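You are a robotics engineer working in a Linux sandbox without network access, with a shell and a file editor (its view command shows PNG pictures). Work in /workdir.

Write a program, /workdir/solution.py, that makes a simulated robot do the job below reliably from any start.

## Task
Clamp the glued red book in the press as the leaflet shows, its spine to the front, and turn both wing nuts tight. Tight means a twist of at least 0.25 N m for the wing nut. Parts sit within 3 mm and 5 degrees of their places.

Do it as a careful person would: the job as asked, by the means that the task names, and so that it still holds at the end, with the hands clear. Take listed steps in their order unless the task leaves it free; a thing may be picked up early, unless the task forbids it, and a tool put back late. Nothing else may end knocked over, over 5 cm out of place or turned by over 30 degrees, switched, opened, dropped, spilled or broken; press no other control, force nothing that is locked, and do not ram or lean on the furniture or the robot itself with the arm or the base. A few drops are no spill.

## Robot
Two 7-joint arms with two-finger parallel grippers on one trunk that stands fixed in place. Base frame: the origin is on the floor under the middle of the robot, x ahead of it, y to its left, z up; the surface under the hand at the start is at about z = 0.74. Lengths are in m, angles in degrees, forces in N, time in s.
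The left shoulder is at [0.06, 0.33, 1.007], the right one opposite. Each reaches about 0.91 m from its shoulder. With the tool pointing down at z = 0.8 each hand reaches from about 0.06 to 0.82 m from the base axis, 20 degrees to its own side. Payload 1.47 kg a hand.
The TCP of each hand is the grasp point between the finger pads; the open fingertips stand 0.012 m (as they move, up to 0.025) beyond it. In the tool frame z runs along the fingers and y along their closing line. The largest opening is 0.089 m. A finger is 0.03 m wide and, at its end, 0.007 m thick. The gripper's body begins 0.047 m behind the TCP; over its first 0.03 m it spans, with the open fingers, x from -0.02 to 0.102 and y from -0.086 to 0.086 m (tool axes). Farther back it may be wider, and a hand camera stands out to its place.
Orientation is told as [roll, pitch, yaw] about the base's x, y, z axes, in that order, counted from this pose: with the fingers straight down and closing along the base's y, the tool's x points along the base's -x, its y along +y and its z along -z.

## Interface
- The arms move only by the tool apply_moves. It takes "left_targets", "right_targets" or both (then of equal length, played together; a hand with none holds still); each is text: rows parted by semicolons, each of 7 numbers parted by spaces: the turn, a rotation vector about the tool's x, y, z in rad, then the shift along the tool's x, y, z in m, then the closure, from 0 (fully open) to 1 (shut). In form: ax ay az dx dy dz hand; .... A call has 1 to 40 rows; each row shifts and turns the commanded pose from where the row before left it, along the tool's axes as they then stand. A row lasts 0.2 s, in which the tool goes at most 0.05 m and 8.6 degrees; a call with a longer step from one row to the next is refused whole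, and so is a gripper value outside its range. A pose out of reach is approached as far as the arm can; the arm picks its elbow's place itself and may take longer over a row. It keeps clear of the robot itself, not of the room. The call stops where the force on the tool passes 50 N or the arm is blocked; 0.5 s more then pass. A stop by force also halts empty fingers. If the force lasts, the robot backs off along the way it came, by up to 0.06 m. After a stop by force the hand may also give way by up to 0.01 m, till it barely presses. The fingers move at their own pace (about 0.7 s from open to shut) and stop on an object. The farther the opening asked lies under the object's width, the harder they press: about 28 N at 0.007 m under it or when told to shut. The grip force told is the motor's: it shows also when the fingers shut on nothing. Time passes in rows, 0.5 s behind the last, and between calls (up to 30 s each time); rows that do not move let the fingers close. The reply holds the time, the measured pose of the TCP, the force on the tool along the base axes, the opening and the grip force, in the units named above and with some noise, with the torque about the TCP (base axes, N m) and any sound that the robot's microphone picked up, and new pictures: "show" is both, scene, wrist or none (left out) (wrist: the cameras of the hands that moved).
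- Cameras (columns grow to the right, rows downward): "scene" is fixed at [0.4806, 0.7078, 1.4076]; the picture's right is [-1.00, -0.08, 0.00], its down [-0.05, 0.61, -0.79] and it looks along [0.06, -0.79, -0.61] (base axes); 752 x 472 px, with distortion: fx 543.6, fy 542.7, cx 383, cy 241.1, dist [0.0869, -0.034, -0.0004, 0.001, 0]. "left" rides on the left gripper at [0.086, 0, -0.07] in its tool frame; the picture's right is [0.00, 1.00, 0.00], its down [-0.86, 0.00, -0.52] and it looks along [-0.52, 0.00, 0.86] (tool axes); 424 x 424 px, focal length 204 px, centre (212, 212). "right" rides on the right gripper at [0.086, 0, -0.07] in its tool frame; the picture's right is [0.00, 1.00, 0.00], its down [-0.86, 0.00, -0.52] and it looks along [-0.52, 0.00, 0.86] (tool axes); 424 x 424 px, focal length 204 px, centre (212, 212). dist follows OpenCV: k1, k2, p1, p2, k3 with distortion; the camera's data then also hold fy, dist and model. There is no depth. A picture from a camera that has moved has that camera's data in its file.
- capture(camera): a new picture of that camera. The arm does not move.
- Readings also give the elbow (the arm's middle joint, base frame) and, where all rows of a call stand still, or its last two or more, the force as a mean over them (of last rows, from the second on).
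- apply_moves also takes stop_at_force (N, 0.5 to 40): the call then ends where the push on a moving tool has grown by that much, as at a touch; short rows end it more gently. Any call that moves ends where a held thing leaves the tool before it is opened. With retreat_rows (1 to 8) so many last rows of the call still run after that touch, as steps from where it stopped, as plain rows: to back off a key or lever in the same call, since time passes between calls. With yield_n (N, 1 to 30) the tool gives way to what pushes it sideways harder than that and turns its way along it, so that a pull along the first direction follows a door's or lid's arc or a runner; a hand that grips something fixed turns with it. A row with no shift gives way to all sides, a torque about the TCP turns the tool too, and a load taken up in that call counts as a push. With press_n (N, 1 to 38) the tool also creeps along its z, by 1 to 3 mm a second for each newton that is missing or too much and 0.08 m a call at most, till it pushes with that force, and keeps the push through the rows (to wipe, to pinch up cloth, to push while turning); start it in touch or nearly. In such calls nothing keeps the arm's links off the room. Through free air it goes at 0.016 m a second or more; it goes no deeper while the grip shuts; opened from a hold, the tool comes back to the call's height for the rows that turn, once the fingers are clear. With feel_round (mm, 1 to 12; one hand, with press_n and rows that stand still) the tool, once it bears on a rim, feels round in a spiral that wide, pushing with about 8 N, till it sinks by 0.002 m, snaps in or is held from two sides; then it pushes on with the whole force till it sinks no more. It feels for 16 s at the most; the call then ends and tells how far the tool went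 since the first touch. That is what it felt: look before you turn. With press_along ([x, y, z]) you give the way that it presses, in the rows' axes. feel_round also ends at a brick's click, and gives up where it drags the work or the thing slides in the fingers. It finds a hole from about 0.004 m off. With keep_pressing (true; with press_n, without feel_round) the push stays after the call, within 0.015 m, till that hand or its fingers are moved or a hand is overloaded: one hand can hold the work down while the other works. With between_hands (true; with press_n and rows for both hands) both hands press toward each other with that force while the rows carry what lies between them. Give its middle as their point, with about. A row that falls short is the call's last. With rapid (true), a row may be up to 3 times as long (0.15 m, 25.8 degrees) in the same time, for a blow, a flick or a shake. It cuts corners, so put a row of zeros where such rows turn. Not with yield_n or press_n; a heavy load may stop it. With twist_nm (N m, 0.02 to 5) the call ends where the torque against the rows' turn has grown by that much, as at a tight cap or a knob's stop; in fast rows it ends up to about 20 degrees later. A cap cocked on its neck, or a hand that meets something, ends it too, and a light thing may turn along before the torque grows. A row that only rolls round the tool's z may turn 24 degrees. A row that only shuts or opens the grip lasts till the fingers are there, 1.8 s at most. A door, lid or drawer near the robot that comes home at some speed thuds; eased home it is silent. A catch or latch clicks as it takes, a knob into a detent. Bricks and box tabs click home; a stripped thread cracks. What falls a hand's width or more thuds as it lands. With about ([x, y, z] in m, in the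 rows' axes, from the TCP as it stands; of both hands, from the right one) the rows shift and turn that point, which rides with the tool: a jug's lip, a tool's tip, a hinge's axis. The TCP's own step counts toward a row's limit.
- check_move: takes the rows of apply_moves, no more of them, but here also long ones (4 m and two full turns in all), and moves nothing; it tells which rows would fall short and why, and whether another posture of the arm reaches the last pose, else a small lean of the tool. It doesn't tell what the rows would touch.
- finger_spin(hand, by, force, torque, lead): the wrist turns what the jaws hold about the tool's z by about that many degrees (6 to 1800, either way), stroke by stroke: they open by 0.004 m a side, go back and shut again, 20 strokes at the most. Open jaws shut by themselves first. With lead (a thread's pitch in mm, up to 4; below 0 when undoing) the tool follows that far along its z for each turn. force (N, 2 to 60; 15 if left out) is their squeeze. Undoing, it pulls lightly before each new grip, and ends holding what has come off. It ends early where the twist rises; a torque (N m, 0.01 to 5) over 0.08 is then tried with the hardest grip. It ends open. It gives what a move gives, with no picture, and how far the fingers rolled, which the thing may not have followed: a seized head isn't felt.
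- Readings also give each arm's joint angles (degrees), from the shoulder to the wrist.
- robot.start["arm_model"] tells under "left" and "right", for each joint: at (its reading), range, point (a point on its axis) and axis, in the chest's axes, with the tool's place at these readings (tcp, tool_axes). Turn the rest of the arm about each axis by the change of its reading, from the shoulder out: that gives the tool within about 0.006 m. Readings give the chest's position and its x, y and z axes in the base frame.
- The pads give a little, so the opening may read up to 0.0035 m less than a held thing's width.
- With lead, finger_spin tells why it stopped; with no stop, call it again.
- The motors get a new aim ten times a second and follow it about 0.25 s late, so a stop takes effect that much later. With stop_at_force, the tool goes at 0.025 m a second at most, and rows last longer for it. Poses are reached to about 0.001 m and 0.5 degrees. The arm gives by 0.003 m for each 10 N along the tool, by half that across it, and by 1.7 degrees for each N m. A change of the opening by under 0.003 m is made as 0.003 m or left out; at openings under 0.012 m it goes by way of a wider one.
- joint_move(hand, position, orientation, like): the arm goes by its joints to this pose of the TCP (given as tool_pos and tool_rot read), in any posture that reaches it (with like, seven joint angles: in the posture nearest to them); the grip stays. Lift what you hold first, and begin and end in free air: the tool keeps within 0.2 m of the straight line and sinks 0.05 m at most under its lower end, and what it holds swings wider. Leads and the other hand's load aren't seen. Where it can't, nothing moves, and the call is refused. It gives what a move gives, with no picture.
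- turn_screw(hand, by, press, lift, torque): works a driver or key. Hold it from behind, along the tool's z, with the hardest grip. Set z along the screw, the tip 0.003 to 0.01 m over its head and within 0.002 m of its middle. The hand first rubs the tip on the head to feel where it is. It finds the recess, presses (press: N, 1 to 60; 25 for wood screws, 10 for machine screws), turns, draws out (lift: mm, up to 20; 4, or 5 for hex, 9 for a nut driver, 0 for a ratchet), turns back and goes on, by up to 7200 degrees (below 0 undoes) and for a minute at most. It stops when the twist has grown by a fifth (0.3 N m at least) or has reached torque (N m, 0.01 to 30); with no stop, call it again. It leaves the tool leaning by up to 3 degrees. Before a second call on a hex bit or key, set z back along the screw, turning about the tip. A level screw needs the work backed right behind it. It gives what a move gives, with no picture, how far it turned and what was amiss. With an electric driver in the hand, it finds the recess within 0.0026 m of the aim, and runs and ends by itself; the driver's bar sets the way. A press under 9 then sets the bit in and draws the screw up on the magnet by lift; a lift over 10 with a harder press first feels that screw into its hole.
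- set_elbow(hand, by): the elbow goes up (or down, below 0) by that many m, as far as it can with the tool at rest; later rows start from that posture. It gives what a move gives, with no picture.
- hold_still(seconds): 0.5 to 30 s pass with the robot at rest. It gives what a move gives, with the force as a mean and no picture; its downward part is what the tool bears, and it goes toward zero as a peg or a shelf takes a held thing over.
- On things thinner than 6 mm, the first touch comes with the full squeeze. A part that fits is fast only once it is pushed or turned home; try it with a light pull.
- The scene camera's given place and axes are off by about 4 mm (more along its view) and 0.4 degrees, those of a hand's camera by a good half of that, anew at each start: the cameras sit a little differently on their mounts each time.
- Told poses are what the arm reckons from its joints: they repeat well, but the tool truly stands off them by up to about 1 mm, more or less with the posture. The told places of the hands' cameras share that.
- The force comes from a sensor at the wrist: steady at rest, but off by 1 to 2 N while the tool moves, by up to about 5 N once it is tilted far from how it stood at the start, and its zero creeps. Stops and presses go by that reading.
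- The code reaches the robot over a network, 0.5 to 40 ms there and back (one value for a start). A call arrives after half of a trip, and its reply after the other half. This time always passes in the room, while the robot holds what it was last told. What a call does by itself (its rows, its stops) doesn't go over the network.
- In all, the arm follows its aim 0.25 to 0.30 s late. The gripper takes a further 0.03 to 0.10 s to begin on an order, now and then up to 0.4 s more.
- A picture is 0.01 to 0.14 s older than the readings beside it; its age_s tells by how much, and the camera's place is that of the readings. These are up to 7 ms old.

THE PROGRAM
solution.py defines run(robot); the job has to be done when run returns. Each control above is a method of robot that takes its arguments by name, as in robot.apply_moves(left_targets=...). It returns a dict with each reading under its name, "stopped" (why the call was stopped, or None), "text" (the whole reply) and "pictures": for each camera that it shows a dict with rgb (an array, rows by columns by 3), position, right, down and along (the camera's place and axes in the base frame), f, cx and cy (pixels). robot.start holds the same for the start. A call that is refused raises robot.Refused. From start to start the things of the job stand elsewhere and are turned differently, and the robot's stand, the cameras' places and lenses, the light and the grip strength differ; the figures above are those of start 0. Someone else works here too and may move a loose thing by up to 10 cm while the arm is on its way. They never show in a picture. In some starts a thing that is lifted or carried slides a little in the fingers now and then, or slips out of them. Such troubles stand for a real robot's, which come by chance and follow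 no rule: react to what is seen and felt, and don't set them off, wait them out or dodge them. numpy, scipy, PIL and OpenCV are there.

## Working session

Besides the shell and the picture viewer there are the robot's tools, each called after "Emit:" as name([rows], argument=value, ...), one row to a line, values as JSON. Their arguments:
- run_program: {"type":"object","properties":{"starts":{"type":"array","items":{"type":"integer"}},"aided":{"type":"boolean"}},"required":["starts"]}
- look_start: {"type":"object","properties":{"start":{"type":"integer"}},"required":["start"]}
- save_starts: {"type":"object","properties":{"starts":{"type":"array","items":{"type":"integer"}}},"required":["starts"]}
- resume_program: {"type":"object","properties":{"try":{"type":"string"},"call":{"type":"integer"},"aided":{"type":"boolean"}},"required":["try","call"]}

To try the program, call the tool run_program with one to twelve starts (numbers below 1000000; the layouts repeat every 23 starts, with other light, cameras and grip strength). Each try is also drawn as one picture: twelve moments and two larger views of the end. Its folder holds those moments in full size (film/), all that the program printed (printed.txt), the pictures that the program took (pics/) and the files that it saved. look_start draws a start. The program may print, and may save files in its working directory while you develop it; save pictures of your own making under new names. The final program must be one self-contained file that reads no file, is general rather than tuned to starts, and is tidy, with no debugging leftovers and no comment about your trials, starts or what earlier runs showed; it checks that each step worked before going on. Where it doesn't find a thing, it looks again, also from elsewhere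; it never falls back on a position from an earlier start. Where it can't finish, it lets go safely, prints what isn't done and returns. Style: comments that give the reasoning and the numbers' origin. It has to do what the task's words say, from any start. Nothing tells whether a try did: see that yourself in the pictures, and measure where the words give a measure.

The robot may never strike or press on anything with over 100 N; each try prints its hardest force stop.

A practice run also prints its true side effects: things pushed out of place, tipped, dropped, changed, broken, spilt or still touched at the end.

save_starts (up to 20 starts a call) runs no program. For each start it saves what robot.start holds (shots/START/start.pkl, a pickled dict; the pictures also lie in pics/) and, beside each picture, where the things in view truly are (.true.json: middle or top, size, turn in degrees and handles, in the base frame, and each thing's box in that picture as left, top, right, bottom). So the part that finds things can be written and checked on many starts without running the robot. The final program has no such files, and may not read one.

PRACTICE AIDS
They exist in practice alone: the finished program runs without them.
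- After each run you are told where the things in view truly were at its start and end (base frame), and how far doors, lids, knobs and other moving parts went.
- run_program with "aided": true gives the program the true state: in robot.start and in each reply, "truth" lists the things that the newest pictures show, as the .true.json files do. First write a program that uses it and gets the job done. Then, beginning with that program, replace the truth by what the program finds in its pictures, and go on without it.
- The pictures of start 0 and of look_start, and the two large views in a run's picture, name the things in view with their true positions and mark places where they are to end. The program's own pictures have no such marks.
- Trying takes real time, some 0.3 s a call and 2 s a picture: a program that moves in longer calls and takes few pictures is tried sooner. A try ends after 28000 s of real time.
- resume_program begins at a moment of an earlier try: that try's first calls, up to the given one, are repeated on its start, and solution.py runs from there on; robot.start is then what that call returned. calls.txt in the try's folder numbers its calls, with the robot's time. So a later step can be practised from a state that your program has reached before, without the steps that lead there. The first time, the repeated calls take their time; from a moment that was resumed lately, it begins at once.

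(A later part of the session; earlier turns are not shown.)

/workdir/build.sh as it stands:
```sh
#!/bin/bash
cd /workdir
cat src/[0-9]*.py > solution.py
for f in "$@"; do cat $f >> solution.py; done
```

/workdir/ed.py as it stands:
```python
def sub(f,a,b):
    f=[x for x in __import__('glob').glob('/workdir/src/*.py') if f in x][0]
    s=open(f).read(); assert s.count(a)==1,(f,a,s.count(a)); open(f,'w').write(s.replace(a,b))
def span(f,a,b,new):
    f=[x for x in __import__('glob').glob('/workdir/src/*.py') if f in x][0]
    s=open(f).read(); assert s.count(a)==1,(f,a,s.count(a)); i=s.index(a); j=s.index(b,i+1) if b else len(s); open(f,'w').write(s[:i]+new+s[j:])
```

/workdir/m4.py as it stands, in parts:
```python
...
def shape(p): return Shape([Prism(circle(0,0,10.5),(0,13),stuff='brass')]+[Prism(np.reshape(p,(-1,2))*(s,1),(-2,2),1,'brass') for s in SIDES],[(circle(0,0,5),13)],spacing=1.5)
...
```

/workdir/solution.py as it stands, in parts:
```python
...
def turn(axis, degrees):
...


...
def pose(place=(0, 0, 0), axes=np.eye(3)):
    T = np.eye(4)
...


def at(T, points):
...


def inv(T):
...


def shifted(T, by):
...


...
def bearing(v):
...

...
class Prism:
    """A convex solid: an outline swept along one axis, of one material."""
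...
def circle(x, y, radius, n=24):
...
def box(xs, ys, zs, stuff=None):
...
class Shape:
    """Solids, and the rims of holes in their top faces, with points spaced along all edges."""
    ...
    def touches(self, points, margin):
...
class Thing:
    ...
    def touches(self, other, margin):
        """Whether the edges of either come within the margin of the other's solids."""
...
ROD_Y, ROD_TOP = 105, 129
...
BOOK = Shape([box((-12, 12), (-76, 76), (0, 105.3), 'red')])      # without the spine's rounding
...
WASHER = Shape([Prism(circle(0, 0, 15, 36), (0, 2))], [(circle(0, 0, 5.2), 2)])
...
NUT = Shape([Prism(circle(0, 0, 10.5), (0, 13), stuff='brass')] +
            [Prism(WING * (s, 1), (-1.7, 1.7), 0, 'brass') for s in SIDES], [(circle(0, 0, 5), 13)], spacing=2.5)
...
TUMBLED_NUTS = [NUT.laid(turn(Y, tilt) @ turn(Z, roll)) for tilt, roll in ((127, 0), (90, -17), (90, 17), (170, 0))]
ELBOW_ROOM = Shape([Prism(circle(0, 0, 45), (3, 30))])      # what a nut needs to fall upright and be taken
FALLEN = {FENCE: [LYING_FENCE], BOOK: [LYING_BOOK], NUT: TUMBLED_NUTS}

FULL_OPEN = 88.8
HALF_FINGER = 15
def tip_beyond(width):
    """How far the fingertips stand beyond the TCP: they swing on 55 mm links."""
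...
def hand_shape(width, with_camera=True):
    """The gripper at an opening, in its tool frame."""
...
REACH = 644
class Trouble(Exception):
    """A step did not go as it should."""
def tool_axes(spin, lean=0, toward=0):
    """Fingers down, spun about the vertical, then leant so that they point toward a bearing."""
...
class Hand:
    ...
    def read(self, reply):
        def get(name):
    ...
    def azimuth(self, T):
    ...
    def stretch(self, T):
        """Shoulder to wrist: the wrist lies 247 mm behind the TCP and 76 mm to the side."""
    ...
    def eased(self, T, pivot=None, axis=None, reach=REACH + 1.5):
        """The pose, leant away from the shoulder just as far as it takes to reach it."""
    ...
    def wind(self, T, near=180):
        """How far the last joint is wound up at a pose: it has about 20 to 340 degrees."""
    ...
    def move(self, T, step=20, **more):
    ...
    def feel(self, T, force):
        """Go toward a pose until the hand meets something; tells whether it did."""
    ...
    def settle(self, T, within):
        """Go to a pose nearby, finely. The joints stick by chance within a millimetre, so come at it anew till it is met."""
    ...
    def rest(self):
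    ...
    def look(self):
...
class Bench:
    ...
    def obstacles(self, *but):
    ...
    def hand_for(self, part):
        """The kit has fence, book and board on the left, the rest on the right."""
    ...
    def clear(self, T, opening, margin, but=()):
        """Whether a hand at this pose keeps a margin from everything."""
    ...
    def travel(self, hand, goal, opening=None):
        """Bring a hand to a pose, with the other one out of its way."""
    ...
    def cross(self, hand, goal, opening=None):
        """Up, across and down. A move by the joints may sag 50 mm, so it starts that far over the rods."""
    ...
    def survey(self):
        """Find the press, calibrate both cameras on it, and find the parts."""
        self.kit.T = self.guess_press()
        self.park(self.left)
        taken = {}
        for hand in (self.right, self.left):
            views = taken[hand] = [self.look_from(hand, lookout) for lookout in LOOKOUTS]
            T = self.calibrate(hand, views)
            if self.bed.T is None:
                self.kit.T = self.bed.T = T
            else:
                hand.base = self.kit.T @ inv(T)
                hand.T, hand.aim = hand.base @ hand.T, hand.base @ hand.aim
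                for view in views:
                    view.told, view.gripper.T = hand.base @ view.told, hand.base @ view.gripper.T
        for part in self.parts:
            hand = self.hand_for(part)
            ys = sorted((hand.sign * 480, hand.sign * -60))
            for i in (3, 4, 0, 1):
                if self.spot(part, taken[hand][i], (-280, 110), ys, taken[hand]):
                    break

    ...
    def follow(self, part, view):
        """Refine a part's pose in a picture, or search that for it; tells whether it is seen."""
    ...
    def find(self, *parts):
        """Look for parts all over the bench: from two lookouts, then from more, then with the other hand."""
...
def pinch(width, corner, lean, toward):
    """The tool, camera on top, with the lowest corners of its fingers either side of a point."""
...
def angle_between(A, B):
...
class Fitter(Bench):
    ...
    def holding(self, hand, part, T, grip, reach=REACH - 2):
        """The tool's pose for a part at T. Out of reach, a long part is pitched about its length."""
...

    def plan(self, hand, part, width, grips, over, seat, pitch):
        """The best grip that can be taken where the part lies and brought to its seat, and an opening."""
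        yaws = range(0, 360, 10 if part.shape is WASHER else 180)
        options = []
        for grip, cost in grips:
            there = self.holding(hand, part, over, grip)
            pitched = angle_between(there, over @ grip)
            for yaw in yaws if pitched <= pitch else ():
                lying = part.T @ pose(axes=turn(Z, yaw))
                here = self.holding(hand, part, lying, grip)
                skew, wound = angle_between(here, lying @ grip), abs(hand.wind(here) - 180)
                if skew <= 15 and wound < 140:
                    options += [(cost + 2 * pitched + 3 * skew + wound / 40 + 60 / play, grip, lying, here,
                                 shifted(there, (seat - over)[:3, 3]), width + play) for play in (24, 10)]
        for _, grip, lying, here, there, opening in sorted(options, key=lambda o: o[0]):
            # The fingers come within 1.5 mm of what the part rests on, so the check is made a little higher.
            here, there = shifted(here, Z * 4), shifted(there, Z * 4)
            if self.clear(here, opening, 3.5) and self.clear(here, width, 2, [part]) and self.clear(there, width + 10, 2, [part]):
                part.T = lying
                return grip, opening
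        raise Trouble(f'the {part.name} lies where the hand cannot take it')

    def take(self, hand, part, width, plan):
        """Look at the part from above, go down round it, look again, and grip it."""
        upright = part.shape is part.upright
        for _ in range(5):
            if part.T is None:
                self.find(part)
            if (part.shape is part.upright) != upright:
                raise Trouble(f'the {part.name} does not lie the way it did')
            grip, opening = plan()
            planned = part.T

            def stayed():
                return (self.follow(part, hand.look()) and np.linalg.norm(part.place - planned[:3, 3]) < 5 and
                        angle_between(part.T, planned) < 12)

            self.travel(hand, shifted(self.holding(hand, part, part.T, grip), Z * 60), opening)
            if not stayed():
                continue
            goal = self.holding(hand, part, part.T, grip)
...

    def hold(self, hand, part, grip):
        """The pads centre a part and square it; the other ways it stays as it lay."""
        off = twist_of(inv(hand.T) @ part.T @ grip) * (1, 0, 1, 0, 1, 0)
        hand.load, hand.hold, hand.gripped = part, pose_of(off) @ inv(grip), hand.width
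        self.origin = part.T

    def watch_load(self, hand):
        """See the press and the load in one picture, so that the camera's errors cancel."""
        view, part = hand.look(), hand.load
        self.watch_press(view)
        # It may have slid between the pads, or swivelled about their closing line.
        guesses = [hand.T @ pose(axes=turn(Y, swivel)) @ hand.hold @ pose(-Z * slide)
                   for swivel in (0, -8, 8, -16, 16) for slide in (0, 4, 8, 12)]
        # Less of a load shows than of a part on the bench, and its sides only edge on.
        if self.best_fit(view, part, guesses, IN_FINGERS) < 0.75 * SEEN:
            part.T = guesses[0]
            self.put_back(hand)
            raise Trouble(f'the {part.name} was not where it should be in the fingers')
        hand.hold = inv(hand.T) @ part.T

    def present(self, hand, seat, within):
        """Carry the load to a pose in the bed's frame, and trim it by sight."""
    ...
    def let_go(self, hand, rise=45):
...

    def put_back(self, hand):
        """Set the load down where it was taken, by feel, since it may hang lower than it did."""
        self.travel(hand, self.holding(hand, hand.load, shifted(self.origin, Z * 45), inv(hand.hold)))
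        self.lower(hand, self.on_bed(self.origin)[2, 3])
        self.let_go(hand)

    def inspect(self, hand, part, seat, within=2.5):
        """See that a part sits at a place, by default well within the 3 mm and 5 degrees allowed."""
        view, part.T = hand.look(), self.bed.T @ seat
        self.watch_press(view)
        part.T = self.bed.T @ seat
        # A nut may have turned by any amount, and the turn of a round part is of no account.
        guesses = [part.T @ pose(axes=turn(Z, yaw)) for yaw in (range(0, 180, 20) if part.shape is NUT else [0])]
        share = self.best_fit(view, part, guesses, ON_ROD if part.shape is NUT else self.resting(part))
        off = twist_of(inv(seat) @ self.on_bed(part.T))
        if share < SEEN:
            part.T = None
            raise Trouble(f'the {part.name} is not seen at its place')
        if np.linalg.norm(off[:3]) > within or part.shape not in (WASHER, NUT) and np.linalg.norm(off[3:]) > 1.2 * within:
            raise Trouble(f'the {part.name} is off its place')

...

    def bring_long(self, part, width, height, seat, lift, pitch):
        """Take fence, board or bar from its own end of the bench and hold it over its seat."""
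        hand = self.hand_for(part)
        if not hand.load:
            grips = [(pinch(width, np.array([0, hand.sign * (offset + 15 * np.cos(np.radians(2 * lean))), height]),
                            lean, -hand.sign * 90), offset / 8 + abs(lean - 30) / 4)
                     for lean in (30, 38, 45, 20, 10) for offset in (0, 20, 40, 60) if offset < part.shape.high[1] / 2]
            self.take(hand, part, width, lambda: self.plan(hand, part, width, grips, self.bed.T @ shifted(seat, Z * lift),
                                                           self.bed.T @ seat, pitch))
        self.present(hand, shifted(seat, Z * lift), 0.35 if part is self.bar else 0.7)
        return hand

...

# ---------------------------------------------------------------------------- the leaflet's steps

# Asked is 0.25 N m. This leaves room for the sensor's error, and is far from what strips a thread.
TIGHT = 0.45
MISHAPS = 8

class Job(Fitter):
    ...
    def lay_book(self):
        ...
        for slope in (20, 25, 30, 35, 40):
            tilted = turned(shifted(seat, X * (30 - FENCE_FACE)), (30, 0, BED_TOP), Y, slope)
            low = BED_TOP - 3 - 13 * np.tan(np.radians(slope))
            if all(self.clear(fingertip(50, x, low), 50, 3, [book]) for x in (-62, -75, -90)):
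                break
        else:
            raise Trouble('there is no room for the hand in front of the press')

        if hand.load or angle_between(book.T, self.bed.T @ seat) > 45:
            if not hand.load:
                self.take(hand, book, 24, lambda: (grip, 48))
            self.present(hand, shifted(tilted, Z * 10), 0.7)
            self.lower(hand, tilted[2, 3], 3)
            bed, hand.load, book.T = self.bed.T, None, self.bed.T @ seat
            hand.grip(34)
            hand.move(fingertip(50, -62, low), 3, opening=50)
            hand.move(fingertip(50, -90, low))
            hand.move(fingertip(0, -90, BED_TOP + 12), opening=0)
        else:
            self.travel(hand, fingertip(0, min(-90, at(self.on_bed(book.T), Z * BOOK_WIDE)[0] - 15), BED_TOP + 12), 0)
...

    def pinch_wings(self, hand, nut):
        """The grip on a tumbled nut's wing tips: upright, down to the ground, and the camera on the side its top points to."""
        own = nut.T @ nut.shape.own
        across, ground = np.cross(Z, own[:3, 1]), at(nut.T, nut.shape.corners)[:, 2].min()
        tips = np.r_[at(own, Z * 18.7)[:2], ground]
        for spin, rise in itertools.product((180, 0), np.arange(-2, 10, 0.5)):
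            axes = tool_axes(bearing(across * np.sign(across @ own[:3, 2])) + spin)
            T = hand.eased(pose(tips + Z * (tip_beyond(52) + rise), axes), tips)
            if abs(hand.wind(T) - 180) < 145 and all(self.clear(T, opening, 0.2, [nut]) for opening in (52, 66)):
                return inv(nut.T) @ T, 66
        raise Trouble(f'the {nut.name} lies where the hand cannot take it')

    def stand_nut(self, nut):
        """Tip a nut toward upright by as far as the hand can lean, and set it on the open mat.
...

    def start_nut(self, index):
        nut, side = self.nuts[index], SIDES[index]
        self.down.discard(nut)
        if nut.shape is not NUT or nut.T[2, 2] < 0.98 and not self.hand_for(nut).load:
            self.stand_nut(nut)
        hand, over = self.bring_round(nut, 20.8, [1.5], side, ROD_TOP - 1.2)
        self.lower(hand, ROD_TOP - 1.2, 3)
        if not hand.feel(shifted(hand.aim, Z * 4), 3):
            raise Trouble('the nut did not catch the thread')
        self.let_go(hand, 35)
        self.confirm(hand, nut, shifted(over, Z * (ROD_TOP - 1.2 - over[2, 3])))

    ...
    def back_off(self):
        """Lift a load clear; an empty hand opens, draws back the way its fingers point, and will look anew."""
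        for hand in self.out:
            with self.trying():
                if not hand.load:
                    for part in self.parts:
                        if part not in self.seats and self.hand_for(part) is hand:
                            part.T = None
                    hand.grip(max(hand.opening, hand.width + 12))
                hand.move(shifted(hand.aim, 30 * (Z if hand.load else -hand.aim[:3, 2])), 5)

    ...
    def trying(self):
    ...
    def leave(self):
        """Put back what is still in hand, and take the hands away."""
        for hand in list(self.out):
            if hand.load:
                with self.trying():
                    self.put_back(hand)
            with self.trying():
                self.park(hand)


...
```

```bash
cd /workdir; cat dbg.py x_drop.py short.py ed.py res.sh tr.sh lg.sh cl.sh; cat dev.py; ls runs | tail -30
```

```text
# ======== DEBUG (not part of the final program)
import sys, traceback, time, pickle
np.set_printoptions(suppress=True, precision=1, linewidth=200)
_L = open('log.txt', 'w'); _S = dict(n=0, job=None, truth={}, t=0)
def log(*a): print(*a, file=_L, flush=True)
def _where(skip=2):
    out = []; f = sys._getframe(skip)
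    while f and f.f_code.co_name != 'run':
        if not f.f_code.co_name.startswith(('_', '<')): out.append(f.f_code.co_name)
        f = f.f_back
    return '/'.join(out[::-1])
class _Robot:
    def __init__(s, r): s.r = r; s.start = r.start; s.Refused = r.Refused
    def __getattr__(s, name):
        def call(**k):
            _S['n'] += 1
            r = getattr(s.r, name)(**k)
            if r.get('truth'): _S['truth'] = r['truth']
            if name in ('apply_moves', 'joint_move'):
                side = k.get('hand') or ('left' if 'left_targets' in k else 'right'); job = _S['job']
                p = np.array(r[side + '_tool_pos']) * 1000 - (job.kit.place if job and job.kit.T is not None else 0)
                extra = [l[:170] for l in r['text'].split('\n') if l and not l.startswith(('time_s', 'left_', 'right_', 'chest', 'left joints allow', 'right joints allow'))]
                log(f"{_S['n']:3d} {r['time_s']:5.0f}s {_where()[-42:]:42s} {side[0]} {p} w{r[side+'_gripper_width']*1000:.1f} F{np.array(r[side+'_force'])} Tz{r[side+'_wrist_torque'][2]:.2f} q{np.array(r[side+'_joint angles']).round().astype(int)}", *extra)
            return r
        return call
_init = Bench.__init__
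def _i(s, r): _S['job'] = s; _init(s, r)
Bench.__init__ = _i
_look = Hand.look
def _lk(s):
    v = _look(s); v.n = _S['n']; v.truth = _S['truth']; return v
Hand.look = _lk
_vi = View.__init__
def _v(s, p, h): _vi(s, p, h); s.raw = p['rgb']; s.n = 0; s.truth = []
View.__init__ = _v
_NAMES = {'fence': 'fence strip', 'book': 'glued book', 'bed': 'book press bed'}
def _overlay(v, things, name):
    k = 2; im = cv2.resize(v.raw, None, fx=k, fy=k, interpolation=cv2.INTER_CUBIC)
    for t in things:
        i, _ = v.edges_of(t, things)
        for u in v.project(at(t.T, t.shape.points[i])): cv2.circle(im, tuple(((u + .5) * k - .5).round().astype(int)), 1, (0, 255, 0), -1)
    cv2.imwrite(name, im[::-1, ::-1, ::-1], [cv2.IMWRITE_JPEG_QUALITY, 88])
_fit = fit
def fit(views, free, others, reaches=(6, 4, 2.5, 2), hands=()):
    before = [t.T for t in free]; r = _fit(views, free, others, reaches, hands); w = _where(); job = _S['job']
    if 'spot' not in w and 'best_fit' not in w and job.bed.T is not None: _logfit(views, free, others, before, r, w)
    return r
_bf = Bench.best_fit
def _b(s, view, part, guesses, spread):
    def best_fit(): return _bf(s, view, part, guesses, spread)
    r = best_fit(); _logfit([view], [part], s.things(), [guesses[0]], [r], _where()); return r
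Bench.best_fit = _b
def _logfit(views, free, others, before, r, w):
    job = _S['job']
    if 1:
        for t, T0, sh in zip(free, before, r):
            mid = at(t.T, t.shape.middle); tr = [u for u in views[0].truth or [] if u['name'] == _NAMES.get(t.name, t.name)]
            u = min(tr, key=lambda u: np.linalg.norm(np.array(u['centre']) * 1000 - mid), default=None)
            log(f"    fit@{views[0].n} {w[-24:]} {t.name} share {sh:.2f} moved {twist_of(inv(T0) @ t.T)} onbed {twist_of(inv(job.bed.T) @ t.T)}",
                f"est-true {mid - np.array(u['centre']) * 1000} tilt {u.get('tilt')} yaw {u.get('yaw')}" if u else '')
        if len(views) == 1 and 'watch_press' not in w: _overlay(views[0], list({*free, *others}), f'o{views[0].n:03d}.jpg')
_ti = Trouble.__init__
def _t(s, *a): _ti(s, *a); log('!!! TROUBLE', _where(), *a)
Trouble.__init__ = _t
_todo = Job.to_do
def _td(s):
    idx = lambda p: s.parts.index(p)
    st = dict(T=[t.T for t in (s.kit, s.bed, *s.parts)], seats={idx(p): T for p, T in s.seats.items()}, out=[h.side for h in s.out], down=[idx(p) for p in s.down], lying=s.fence.shape is LYING_FENCE,
              hands=[dict(mount=h.mount, base=h.base, aim=h.aim, opening=h.opening, hold=h.hold, gripped=h.gripped, load=h.load and idx(h.load)) for h in s.hands])
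    r = _todo(s)
    if _S.get('last') != _S['n']:
        _S['last'] = _S['n']; pickle.dump(st, open(f"s{_S['n']:03d}.pkl", 'wb')); log('=== STEP', _S['n'], r[0][0] if r else 'end')
    return r
Job.to_do = _td
def _restore(s):
    st = pickle.loads(_STATE)
    for t, T in zip((s.kit, s.bed, *s.parts), st['T']): t.T = T
    s.seats = {s.parts[i]: T for i, T in st['seats'].items()}; s.out = {h for h in s.hands if h.side in st['out']}; s.down = {s.parts[i] for i in st['down']}
    if st.get('lying'): s.fence.shape = LYING_FENCE
    for h, d in zip(s.hands, st['hands']):
        h.__dict__.update(d); h.load = None if d['load'] is None else s.parts[d['load']]
        h.rest(); _S['n'] = _N + (h.sign < 0) + 1
_run = run
def run(robot):
    t0 = time.process_time()
    try: _run(_Robot(robot))
    except Exception: log(traceback.format_exc()); print(traceback.format_exc()[-500:])
    log('cpu', time.process_time() - t0)
# experiment: drop small parts and recover them
import random
def _work(s):
    s.survey(); hand = s.right; rnd = random.Random(int(s.kit.place[0] * 1000))
    class Got(Exception): pass
    def present(h, seat, within):
        raise Got
    real = s.present; s.present = present
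    find = s.find
    def tell(part):
        find(part)
        log('RESULT', part.name, [k for k, x in enumerate([NUT] + TUMBLED_NUTS) if x is part.shape], twist_of(s.on_bed(part.T)), 'tilt', round(np.degrees(np.arccos((part.T @ part.shape.own)[2, 2]))), min([(np.array(u['centre']) * 1000 - s.kit.place, u['tilt']) for u in _S['truth'] if u['name'] == part.name], key=lambda u: np.linalg.norm(u[0] + s.kit.place - part.place), default=None))
    s.find = tell
    for k, part in enumerate([s.nuts[0], s.washers[0]] * 6):
        log('=== DROP', _S['n'], part.name)
        try:
            try:
                if part.T is None: s.find(part)
                if part.upright is NUT: s.start_nut(s.nuts.index(part))
                else: s.fit_washer(s.washers.index(part))
            except Got: pass
            hand.move(shifted(hand.aim, Z * 70))
            s.watch_load(hand)
            if k >= 10: s.put_back(hand); continue
            if part.upright is NUT:
                s.travel(hand, pose(at(s.kit.T, (rnd.uniform(0, 30), rnd.uniform(-200, -240), rnd.uniform(60, 110))), tool_axes(rnd.uniform(-250, -110), rnd.uniform(15, 28), 0)) if 0 else
                         (lambda a: pose(at(s.kit.T, (rnd.uniform(-150, -120), rnd.uniform(-130, -170), rnd.uniform(60, 110))), tool_axes(a + 180, rnd.uniform(-28, -15), a)))(rnd.uniform(-110, 110)))
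            else:
                p = rnd.choice([(-57 + rnd.uniform(-9, 9), -220 + rnd.choice([-1, 1]) * rnd.uniform(9, 15)), (-110, -270), (-5, -200)])
                s.travel(hand, shifted(hand.aim, at(s.kit.T, (*p, 40)) - part.place))
            hand.load = None; hand.grip(60); hand.rest(); hand.rest()
            s.find(part)
        except (Trouble, s.robot.Refused) as t:
            s.back_off()
            if hand.load: s.put_back(hand)
Job.work = _work
# stats only: stop once the nuts are started
_td2 = Job.to_do
Job.to_do = lambda s: [x for x in _td2(s) if 'run down' not in x[0] and 'tight' not in x[0]]
MISHAPS = 5
def sub(f,a,b):
    f=[x for x in __import__('glob').glob('/workdir/src/*.py') if f in x][0]
    s=open(f).read(); assert s.count(a)==1,(f,a,s.count(a)); open(f,'w').write(s.replace(a,b))
def span(f,a,b,new):
    f=[x for x in __import__('glob').glob('/workdir/src/*.py') if f in x][0]
    s=open(f).read(); assert s.count(a)==1,(f,a,s.count(a)); i=s.index(a); j=s.index(b,i+1) if b else len(s); open(f,'w').write(s[:i]+new+s[j:])
#!/bin/bash
# res.sh RUN CALL : build a solution that goes on from that saved step
cd /workdir; ./build.sh dbg.py
python3 - <<P >> solution.py
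import glob
b=open(glob.glob('runs/$1*/s%03d.pkl'%$2)[0],'rb').read()
print('_STATE =',repr(b));print('_N = $2');print('Job.survey = _restore')
P
#!/bin/bash
# tr.sh RUN [before] [after] [max] : the log round the first troubles
grep -m${4:-1} -B${2:-4} -A${3:-0} TROUBLE runs/$1*/log.txt | sed 's/; the commanded pose.*//; s/(left hand): //; s/(right hand): //; s/the force on the tool changed by as much as was asked/FORCE/; s/\/move\/play//; s/\/play//; s/  */ /g' | cut -c1-${W:-230}
#!/bin/bash
# lg.sh RUN [from-pattern] [n]
sed -n "/${2:-fit_fence}/,\$p" runs/$1*/log.txt | sed 's/; the commanded pose now.*//; s/(left hand): //; s/(right hand): //; s/the force on the tool changed by as much as was asked/FORCE/; s/\/move\/play//; s/\/play//; s/  */ /g' | cut -c1-${W:-260} | head -${3:-200}
#!/bin/bash
sed 's/; the commanded pose.*//; s/\/move\/play//; s/\/play//; s/([a-z]* hand): //; s/the force on the tool changed by as much as was asked/FORCE/; s/moved \[[^]]*\]//; s/travel\/cross/tc/; s/swing\/made\/by_joints/sw/; s/bring_[a-z]*\///; s/  */ /g' | cut -c1-${W:-170}
"""offline helpers for the final program's vision"""
import tools, pickle, glob, json, os
from solution import *
import solution as S
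np.set_printoptions(suppress=True,precision=2,linewidth=170)
MOUNT=pose((86,0,-70),Rotation.from_matrix(np.array([[0,1,0],[-.857,0,-.515],[-.515,0,.857]]).T).as_matrix())
class FH:
    def __init__(s,side,cal=np.zeros(6)): s.side=side; s.mount=pose_of(np.array(cal,float)); s.width=88.8; s.base=np.eye(4)
def view_of(p,hand,width=88.8):
    if isinstance(p,str): p=tools.pic(p)
    C=Rotation.from_matrix(np.array([p['right'],p['down'],p['along']]).T).as_matrix()
    hand.T=pose(np.array(p['position'])*1e3,C)@inv(MOUNT);hand.width=width
    v=View(p,hand);v.raw=p['rgb'];return v
def true_things(s):
    b=tools.bedxy(s)*1e3;out=[Thing('kit',KIT,pose(b)),Thing('bed',BED,pose(b))]
    for t in tools.truth(s%23):
        c=np.array(t['centre'])*1e3;z=t['foot_top_z'][0]*1e3;n=t['name']
        sh={'fence strip':FENCE,'glued book':BOOK,'pressing board':BOARD,'cross bar':BAR,'washer':WASHER,'wing nut':NUT}.get(n)
        if sh is None: continue
        yaw=t['yaw']+(90 if sh in(FENCE,BOARD,BAR,NUT) else 0);T=pose((c[0],c[1],z),turn(Z,yaw))
        if sh is FENCE and t['foot_top_z'][1]*1e3-z<12: T=pose(c,turn(Z,yaw)@turn(Y,90))@pose((0,0,-16))
        out.append(Thing(n.split()[0 if sh is FENCE else -1],sh,T))
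    return out
def overlay(v,things,k=2,crop=None):
    im=cv2.resize(v.raw,None,fx=k,fy=k,interpolation=cv2.INTER_CUBIC);eye=v.camera[:3,3]
    for t in things:
        if t.T is None: continue
        sh=t.shape;P=at(t.T,sh.points);d=unit(at(inv(t.T),eye)-sh.points);a=(sh.face_a*d).sum(1)>0;b=(sh.face_b*d).sum(1)>0
        ok=((a^b)|(a&b&sh.crease))&(at(inv(v.camera),P)[:,2]>10)
        for o in things:
            if o.T is not None: ok&=~o.hides(P,eye,-.15)
        for u in v.project(P[ok]): cv2.circle(im,tuple(((u+.5)*k-.5).round().astype(int)),1,(0,255,0) if t.name!='hand' else (0,255,255),-1)
    im=im[::-1,::-1]
    return (im[crop[1]*k:crop[3]*k,crop[0]*k:crop[2]*k] if crop else im).copy()
def grid(ims,out,cols):
    while len(ims)%cols: ims.append(ims[0]*0)
    tools.save(out,np.vstack([np.hstack(ims[i:i+cols]) for i in range(0,len(ims),cols)]))
class Off(Job):
    """a job restored from a run's saved step, without robot"""
    def __init__(s,run,step):
        s.d=glob.glob(f'runs/{run}*')[0];H=S.Hand;S.Hand=lambda r,side: FH(side);Job.__init__(s,None);S.Hand=H
        st=pickle.load(open(f'{s.d}/s{step:03d}.pkl','rb'))
        for t,T in zip((s.kit,s.bed,*s.parts),st['T']): t.T=T
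        s.seats={s.parts[i]:T for i,T in st['seats'].items()}
        for h,d in zip(s.hands,st['hands']): h.mount,h.base=d['mount'],d['base'];h.sign=1 if h.side=='left' else -1
        s.log=open(s.d+'/log.txt').read().split('\n')
    def view(s,n):
        import re
        caps=[int(l.split()[0]) for l in open(s.d+'/calls.txt') if 'capture' in l];f=[x for x in sorted(glob.glob(f'{s.d}/pics/*.png')) if '/000_' not in x][caps.index(n)];h=s.left if 'left' in f else s.right
        w=[float(re.search(r' w([\d.]+) F',l).group(1)) for l in s.log if re.match(r' *\d+ +\d+s ',l) and int(l.split()[0])<=n and f' {h.side[0]} [' in l][-1]
        v=view_of(f,h,w);v.gripper.T=h.base@v.gripper.T;return v
def trace(thr=.3):
    of=S.fit
    def fit2(views,free,others,reaches=(6,4,2.5,2),hands=()):
        r=of(views,free,others,reaches,hands);t=list(free)[0]
        if r[0]>thr: print('   ',t.name,[k for k,x in enumerate([NUT]+TUMBLED_NUTS) if x is t.shape],list(free.values())[0][3],t.place.round(1),t.T[2,:3],round(bearing(t.T[:3,0])),round(r[0],2))
        return r
    S.fit=fit2
031_start61
031_start7
032_start102
032_start104
032_start106
032_start108
032_start110
032_start113
032_start121
032_start123
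032_start126
032_start128
032_start134
032_start137
033_start104
034_start104
035_start104
036_start104
037_start140
037_start143
038_start141
038_start144
039_start200
039_start201
039_start202
039_start203
039_start204
039_start205
039_start206
039_start207
```

View /workdir/start0/pics/000_scene.png

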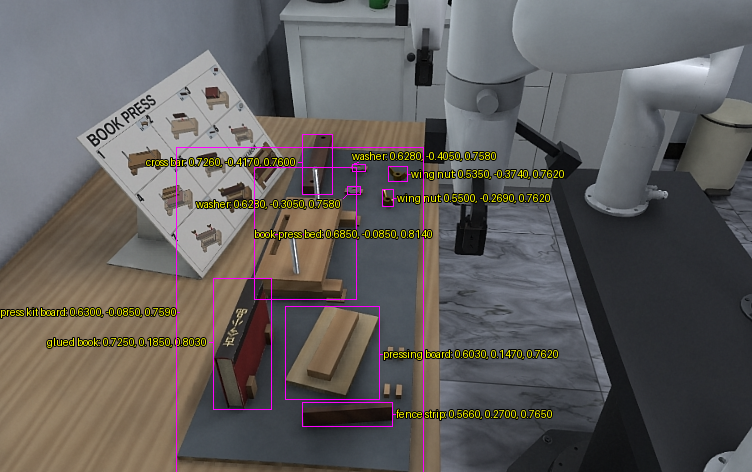

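```bash
cd /workdir
python3 - <<'E'
from ed import *
span('60_', '    def plan(self, hand, part, width', '    def hold(self', '''    def plan(self, hand, part, width, grips, over, seat, pitch):
        """The best grip that can be taken where the part lies and brought to its seat, if there is one."""
        yaws = range(0, 360, 10 if part.shape is WASHER else 180)
        options = []
        for grip, cost in grips:
            there = self.holding(hand, part, over, grip)
            pitched = angle_between(there, over @ grip)
            for yaw in yaws if pitched <= pitch else ():
                lying = part.T @ pose(axes=turn(Z, yaw))
                here = self.holding(hand, part, lying, grip)
                skew, wound = angle_between(here, lying @ grip), abs(hand.wind(here) - 180)
                if skew <= 15 and wound < 140:
                    options += [(cost + 2 * pitched + 3 * skew + wound / 40 + 60 / play, grip, lying, here,
                                 shifted(there, (seat - over)[:3, 3]), width + play) for play in (24, 10)]
        for _, grip, lying, here, there, opening in sorted(options, key=lambda o: o[0]):
            # The fingers come within 1.5 mm of what the part rests on, so the check is made a little higher.
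            here, there = shifted(here, Z * 4), shifted(there, Z * 4)
            if self.clear(here, opening, 3.5) and self.clear(here, width, 2, [part]) and self.clear(there, width + 10, 2, [part]):
                part.T = lying
                return grip, width, opening
        return None

    def any_grip(self, hand, part):
        """A pinch from above on a part however it lies, as deep and as central as there is room for."""
        own, points = part.T @ part.shape.own, at(part.T, part.shape.points)
        middle, along = at(part.T, part.shape.middle), own[:3, 1]
        if part.upright is NUT:
            # Best is by its wing tips, with the camera on the side that its top points to.
            middle, along = at(own, Z * 18.7), np.cross(own[:3, 1], Z)
            along *= -np.sign(along @ own[:3, 2] + 1e-9)
        spins = {NUT: (0, 180, 90, 270), WASHER: range(0, 360, 30)}.get(part.upright, (0, 180))
        rises = np.arange(-2, np.ptp(points[:, 2]) - 1, max(0.5, part.shape.high[2] / 25))
        offsets = np.array([0, -0.2, 0.2, -0.4, 0.4]) * part.shape.radius
        for _, spin, offset, rise in sorted((5 * i * (part.upright is NUT) + abs(offset) / 4 + rise, spin, offset, rise)
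                                            for i, spin in enumerate(spins) for offset in offsets for rise in rises):
            axes = tool_axes(bearing(along) + spin)
            tips = np.r_[middle[:2], points[:, 2].min() + rise] + axes[:, 0] * offset
            tips = hand.eased(pose(tips + Z * tip_beyond(0), axes), tips, reach=REACH - 3) @ pose(Z * tip_beyond(0))
            x, y, z = at(inv(tips), points).T
            y = y[(abs(x) < HALF_FINGER) & (z < -1)]
            if len(y) and np.ptp(y) < FULL_OPEN - 14 and abs(hand.wind(tips) - 180) < 145:
                width = np.ptp(y)
                T = tips @ pose((0, y.min() + width / 2, -tip_beyond(width)))
                if self.clear(T, width + 14, 0.2) and self.clear(T, width, 0.2, [part]):
                    return inv(part.T) @ T, width, width + 14
        raise Trouble(f'the {part.name} lies where the hand cannot take it')

    def take(self, hand, part, plan, give=4):
        """Look at the part from above, go down round it, look again, and grip it.

        plan gives the tool's pose in the part's frame, the part's width there, and the opening to come with.
        """
        for _ in range(5):
            if part.T is None:
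                self.find(part)
            way = plan()
            if way is None:
                # A tilted part squares up between the pads, so it may turn out much narrower than it looked.
                self.take(hand, part, lambda: self.any_grip(hand, part), FULL_OPEN)
                raise Trouble(f'the {part.name} lay awkwardly and is set down anew')
            (grip, width, opening), planned = way, part.T

            def stayed():
                return (self.follow(part, hand.look()) and np.linalg.norm(part.place - planned[:3, 3]) < 5 and
                        angle_between(part.T, planned) < 12)

            self.travel(hand, shifted(self.holding(hand, part, part.T, grip), Z * 60), opening)
            if not stayed():
                continue
            goal = self.holding(hand, part, part.T, grip)
            if hand.move(goal, 5, stop_at_force=7):
                # A touch this late is only the mat under the fingertips.
                if hand.T[2, 3] > goal[2, 3] + 2.5:
                    raise Trouble(f'the fingers met something beside the {part.name}')
                hand.move(shifted(hand.T, Z * 1.5))
            if not stayed():
                continue
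            goal = self.holding(hand, part, part.T, grip)
            if np.linalg.norm((goal - hand.T)[:2, 3]) > 1.2:
                hand.settle(shifted(goal, Z * (hand.aim[2, 3] - goal[2, 3])), 1)
            # Where a part can only be had right at the ground, the fingertips feel for that.
            if not self.clear(shifted(goal, -Z), width, 0, [part]):
                hand.grip(width + 8)
                hand.feel(shifted(hand.aim, Z * -5), 3)
            hand.grip(0)
            if max(5, width - give) < hand.width < width + 4:
                return self.hold(hand, part, grip)
            hand.grip(opening)
        raise Trouble(f'the {part.name} could not be gripped')

''')
sub('60_', "        self.origin = part.T\n", "")
sub('60_', "            self.put_back(hand)\n            raise Trouble(f'the {part.name} was not where", "            raise Trouble(f'the {part.name} was not where")
span('60_', '    def put_back(self, hand):', '    def inspect(', '''    def put_down(self, hand):
        """Set the load on the open mat, the way up that it lay.

        A tumbled nut is tipped toward upright by as far as the hand can lean: one go takes it from its
        back to its side, the next to within 45 degrees of upright, from where it falls on its foot.
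        """
        part = hand.load
        top = (hand.hold @ part.shape.own if part.upright is NUT else hand.hold)[:3, 2]
        lean = np.clip(np.degrees(np.arctan2(top[0], -top[2])), 0, 57)
        # Long parts go along the mat, as they came. A steep lean is easiest straight ahead.
        liked = 0 if lean > 48 else -hand.sign * 90
        for room, swerve, y, x in itertools.product((1, 0.6, 0.3), (0, 30, -30, 60, -60, 90, -90),
                                                    (270, 220, 320, 170, 370), range(-135, 50, 15)):
            spot = self.kit.T @ pose((x, hand.sign * y, 0), turn(Z, liked + swerve + 90))
            reach = np.add(np.abs(part.upright.high[:2]).clip(16), np.multiply((35, 20), room))
            probe = Thing('room', Shape([box(*np.c_[-reach, reach], (3, 30))], spacing=8), spot)
            if any(probe.touches(t, 0) for t in self.obstacles(part)):
                continue
            T = pose(axes=spot[:3, :3] @ tool_axes(90, lean, -90))
            lowest = min(at(T @ hand.hold, part.shape.corners)[:, 2].min(), at(T, hand_shape(round(hand.width)).corners)[:, 2].min())
            T = shifted(T, spot[:3, 3] - np.r_[at(T @ hand.hold, part.shape.middle)[:2], lowest])
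            if (hand.stretch(T) < REACH and abs(hand.wind(T) - 180) < 140 and
                    self.clear(shifted(T, Z * 4), hand.width + 12, 3, [part])):
                break
        else:
            raise Trouble(f'there is no room to set the {part.name} down')
        # It may hang lower than it did, so the last stretch goes by feel. Pressed on the mat, a
        # tumbled nut would swivel out of the pinch; that is let go just over it.
        self.travel(hand, shifted(T, Z * 30))
        hand.load = part.T = None
        hand.feel(shifted(T, Z * (3 if part.upright is NUT else -3)), 3)
        self.let_go(hand)

''')
span('60_', '    def bring_long(self', '\n\n# ---------------------------------------------------------------------------- the leaflet', '''    def take_long(self, part, width, height, seat, lift, pitch):
        """Take fence, board or bar from its own end of the bench."""
        hand, stance = self.hand_for(part), part.shape
        grips = [(pinch(width, np.array([0, hand.sign * (offset + 15 * np.cos(np.radians(2 * lean))), height]),
                        lean, -hand.sign * 90), offset / 8 + abs(lean - 30) / 4)
                 for lean in (30, 38, 45, 20, 10) for offset in (0, 20, 40, 60) if offset < part.shape.high[1] / 2]
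        self.take(hand, part, lambda: self.plan(hand, part, width, grips * (part.shape is stance),
                                                self.bed.T @ shifted(seat, Z * lift), self.bed.T @ seat, pitch))

    def bring_long(self, part, width, height, seat, lift, pitch):
        hand = self.hand_for(part)
        if not hand.load:
            self.take_long(part, width, height, seat, lift, pitch)
        self.present(hand, shifted(seat, Z * lift), 0.35 if part is self.bar else 0.7)
        return hand

    def bring_round(self, part, width, heights, side, seat_height):
        """Take a washer or nut and hold it over a rod."""
        hand = self.hand_for(part)
        heading = hand.azimuth(self.bed.T @ pose((0, side * ROD_Y, 0))) - bearing(self.bed.T[:3, 0])
        over = pose((0, side * ROD_Y, ROD_TOP + 4), turn(Z, heading - 90))
        grips = [(pinch(width, Z * height, lean, 90), abs(lean - 40) / 4 + 2 * height)
                 for lean in (40, 45, 50, 55, 35) for height in heights]

        def plan():
            if part.shape is WASHER or part.shape is NUT and part.T[2, 2] > 0.99:
                return self.plan(hand, part, width, grips, self.bed.T @ over,
                                 self.bed.T @ shifted(over, Z * (seat_height - ROD_TOP - 4)), 0.1)
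            return None

        self.take(hand, part, plan)
        # Right over the rod it would hide the rod, so it is looked at a little short of there.
        self.present(hand, over @ pose((0, -35, 10)), 1)
        goal = self.holding(hand, part, self.bed.T @ over, inv(hand.hold))
        hand.move(shifted(goal, Z * 10))
        if hand.feel(goal, 4):
            raise Trouble(f'the {part.name} hangs lower than it seemed to')
        hand.settle(goal, 0.35)
        return hand, over
''')
span('60_', '    def pinch_wings(self', '    def start_nut(self', '')
sub('60_', """        if nut.shape is not NUT or nut.T[2, 2] < 0.98 and not self.hand_for(nut).load:
            self.stand_nut(nut)
""", "")
sub('60_', """        if hand.load or angle_between(book.T, self.bed.T @ seat) > 45:
            if not hand.load:
                self.take(hand, book, 24, lambda: (grip, 48))
""", """        if angle_between(book.T, self.bed.T @ seat) > 45:
            self.take(hand, book, lambda: (grip, 24, 48) if book.shape is BOOK else None)
""")
sub('60_', "MISHAPS = 8", "MISHAPS = 20")
sub('60_', """            with self.trying():
                if not hand.load:
                    for part""", """            with self.trying():
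                # After a stop the arm coasts on a little.
                hand.rest()
                hand.aim = hand.T
                if not hand.load:
                    for part""")
sub('60_', """                if self.bed.T is None:
                    self.survey()
""", """                if self.bed.T is None:
                    self.survey()
                for hand in self.hands:
                    if hand.load:
                        self.put_down(hand)
""")
sub('60_', "self.put_back(hand)\n            with", "self.put_down(hand)\n            with")
sub('60_', '"""Put back what is still in hand', '"""Put down what is still in hand')
sub('20_', "ELBOW_ROOM = Shape([Prism(circle(0, 0, 45), (3, 30))])      # what a nut needs to fall upright and be taken\n", "")
E
./build.sh dbg.py; python3 -c "import ast;ast.parse(open('solution.py').read())"; rm -f log.txt; ./tr.sh 039_start206 12 30 1 | ./cl.sh | head -70; ls runs/039_start206 | head -40
```

```text
 28 38s ook_from/tc/sw l [-69.6 -60.1 209.9] w88.9 F[-0.1 -0.4 -0.5] Tz0.01 q[ 47 38 -18 66 -4 77 104]
 31 42s ook_from/tc/sw l [-149.3 290.5 204.6] w88.9 F[-0.7 -0.7 -0.1] Tz0.05 q[-15 -12 12 142 8 26 -10]
 34 46s ook_from/tc/sw l [-109.4 380.8 204.3] w88.9 F[-0.5 -0.2 0. ] Tz0.03 q[ -24 18 2 97 23 76 -120]
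 fit@23 work/survey/calibrate station share 0.81 onbed [ 0.3 0.3 0.6 0. -0.1 0. ] 
=== STEP 36 fence in its slot
 37 64s ong/take/tc/sw l [-196.1 328.3 205.3] w88.9 F[ 0. -0.7 -0.7] Tz0.00 q[-13 -11 16 135 -33 53 97]
 38 66s nce/take/tc l [-195.9 328.8 104.5] w31.9 F[-0.2 -0.3 -0.1] Tz0.00 q[-14 1 16 140 -47 42 113]
 fit@40 _long/take/stayed/follow fence share 0.94 onbed [-194.1 335. -0.2 -0.1 -0.1 163.7] 
 41 70s work/fit_fence/take l [-195.1 328.9 44. ] w31.9 F[-0.1 -0.6 -0.1] Tz0.01 q[-13 11 14 139 -59 37 125]
 fit@43 _long/take/stayed/follow fence share 0.90 onbed [-194.1 334.8 -0.2 -0.1 -0.1 163.9] 
 44 72s work/fit_fence/take/grip l [-195.1 328.8 44.2] w8.0 F[ 0.1 -0.6 0. ] Tz0.02 q[-13 11 14 139 -59 37 125]
 45 73s /present/tc l [-196.1 328.1 114.9] w0.0 F[ 0.2 -0.5 -0.5] Tz0.01 q[-13 0 16 140 -45 42 111] stopped in row 4 the held thing left the tool
!!! TROUBLE work/fit_fence/present/tc/arrive the fence slipped out of the fingers
 46 74s work/back_off/grip l [-196.1 328.1 114.9] w12.2 F[-0.2 -0.6 -0.4] Tz0.00 q[-13 0 16 140 -45 42 111]
 47 76s work/back_off l [-199.8 313.1 141.7] w12.2 F[ 0. -0.3 -0.5] Tz0.00 q[-12 -5 17 139 -40 46 107]
=== STEP 47 fence in its slot
 48 77s sing/find/look_from/tc l [-201. 313.7 210.9] w12.2 F[-0.1 -0.5 -0.5] Tz0.00 q[-10 -12 16 135 -32 55 98]
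 49 80s ook_from/tc/sw l [-148.8 290.6 210.9] w12.2 F[-0.4 -0.7 -0.6] Tz0.05 q[-17 -13 14 141 9 27 -10]
 50 81s sing/find/look_from/tc l [-149.4 290.3 204.6] w88.9 F[-0.2 -0.7 -0.3] Tz0.04 q[-17 -12 14 142 9 26 -10]
 53 85s ook_from/tc/sw l [-109.2 380.6 205.8] w88.9 F[-0.6 -0.1 0.3] Tz0.03 q[ -26 18 5 97 22 76 -119]
 56 96s ook_from/tc/sw l [-89.7 121. 210. ] w88.9 F[-0.9 -0.2 0. ] Tz0.05 q[ 8 10 1 110 22 52 -123]
 57 96s sing/find/look_from/tc l [-90. 120.5 205.1] w88.9 F[-0.6 -0.2 0.1] Tz0.02 q[ 8 10 2 111 22 51 -123]
 60 103s ook_from/tc/sw l [-69.6 0.4 210.4] w88.9 F[-1. -0.9 -0.6] Tz0.08 q[ 13 11 13 119 -28 17 29]
 61 104s sing/find/look_from/tc l [-69.5 0.1 205.8] w88.9 F[-0.8 -1.1 -0.2] Tz0.10 q[ 13 11 13 120 -29 17 30]
=== STEP 63 fence in its slot
 64 110s ong/take/tc/sw l [ 5.9 -257.7 207.8] w88.9 F[-1. -0.2 0.1] Tz0.07 q[ 29 62 20 37 -1 52 -54]
 65 112s nce/take/tc l [ 6.1 -257.6 113.2] w55.9 F[-0.5 -0.4 0.5] Tz0.04 q[ 29 69 20 40 -1 46 -56]
 fit@67 _long/take/stayed/follow fence share 0.36 onbed [ 13.8 -295.4 22.2 0. -0.1 4.2] 
 68 115s take/find/look_from/tc l [ 6.1 -257.4 212.5] w55.9 F[-0.4 -0.6 0. ] Tz0.03 q[ 30 63 20 36 -1 53 -53]
 69 118s ook_from/tc/sw l [-149.7 290.6 213.1] w55.9 F[-0.6 -0.7 -0.2] Tz0.04 q[-17 -14 14 141 10 27 -10]
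 70 119s take/find/look_from/tc l [-149.3 290.6 205. ] w88.9 F[-0.5 -0.6 0. ] Tz0.03 q[-17 -13 14 142 10 26 -10]
 73 123s ook_from/tc/sw l [-109.3 380.4 205.9] w88.9 F[-0.4 -0.1 0.1] Tz0.02 q[ -26 18 5 96 22 76 -119]
 76 128s ook_from/tc/sw l [-89.1 121.2 209.2] w88.9 F[-0.4 -0.2 0.3] Tz0.02 q[ 9 10 1 110 22 52 -123]
 77 129s take/find/look_from/tc l [-89.5 120.2 204.9] w88.9 F[-0.5 0.2 0.2] Tz0.02 q[ 9 10 1 111 22 51 -123]
 80 136s ook_from/tc/sw l [-69.9 0.2 210.4] w88.9 F[-1. -0.8 0. ] Tz0.08 q[ 15 11 11 120 -27 17 28]
 81 136s take/find/look_from/tc l [-70. 0.1 205.6] w88.9 F[-0.7 -1.1 0.1] Tz0.09 q[ 15 11 10 120 -28 17 29]
 84 142s ook_from/tc/sw l [-189.6 91. 205.7] w88.9 F[-0.4 -0.6 -0.5] Tz0.03 q[ 6 -14 15 142 16 27 -22]
 87 146s ook_from/tc/sw l [-39.2 300.8 210.1] w88.9 F[-0.7 -0.7 -0.2] Tz0.05 q[ 21 7 -26 121 25 25 -34]
 90 150s ook_from/tc/sw l [-149.6 430.7 205.3] w88.9 F[-0.4 -0.7 -0.2] Tz0.02 q[-19 -7 0 137 -1 25 2]
 93 157s rom/travel/park/cross/sw l [-304.5 386.1 278.5] w88.9 F[ 0.1 -0.1 0.3] Tz-0.01 q[ -19 -27 -2 133 -1 74 -109]
 94 160s ook_from/tc/sw r [-150.3 -289.4 205. ] w88.9 F[0.2 0.1 0.1] Tz0.02 q[ 33 -10 -20 139 -19 28 28]
 97 164s ook_from/tc/sw r [-110. -379.7 205.8] w88.9 F[0.2 0. 0.1] Tz0.01 q[ -9 11 0 107 27 68 -110]
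!!! TROUBLE work/fit_fence/raise_fence/take/plan the fence lies where the hand cannot take it
calls.txt
film
film.png
log.txt
o040.jpg
o043.jpg
o067.jpg
pics
printed.txt
s036.pkl
s047.pkl
s063.pkl
s101.pkl
s107.pkl
s109.pkl
s115.pkl
s117.pkl
s123.pkl
s125.pkl
s131.pkl
s133.pkl
s139.pkl
s141.pkl
s147.pkl
s150.pkl
solution.py
```

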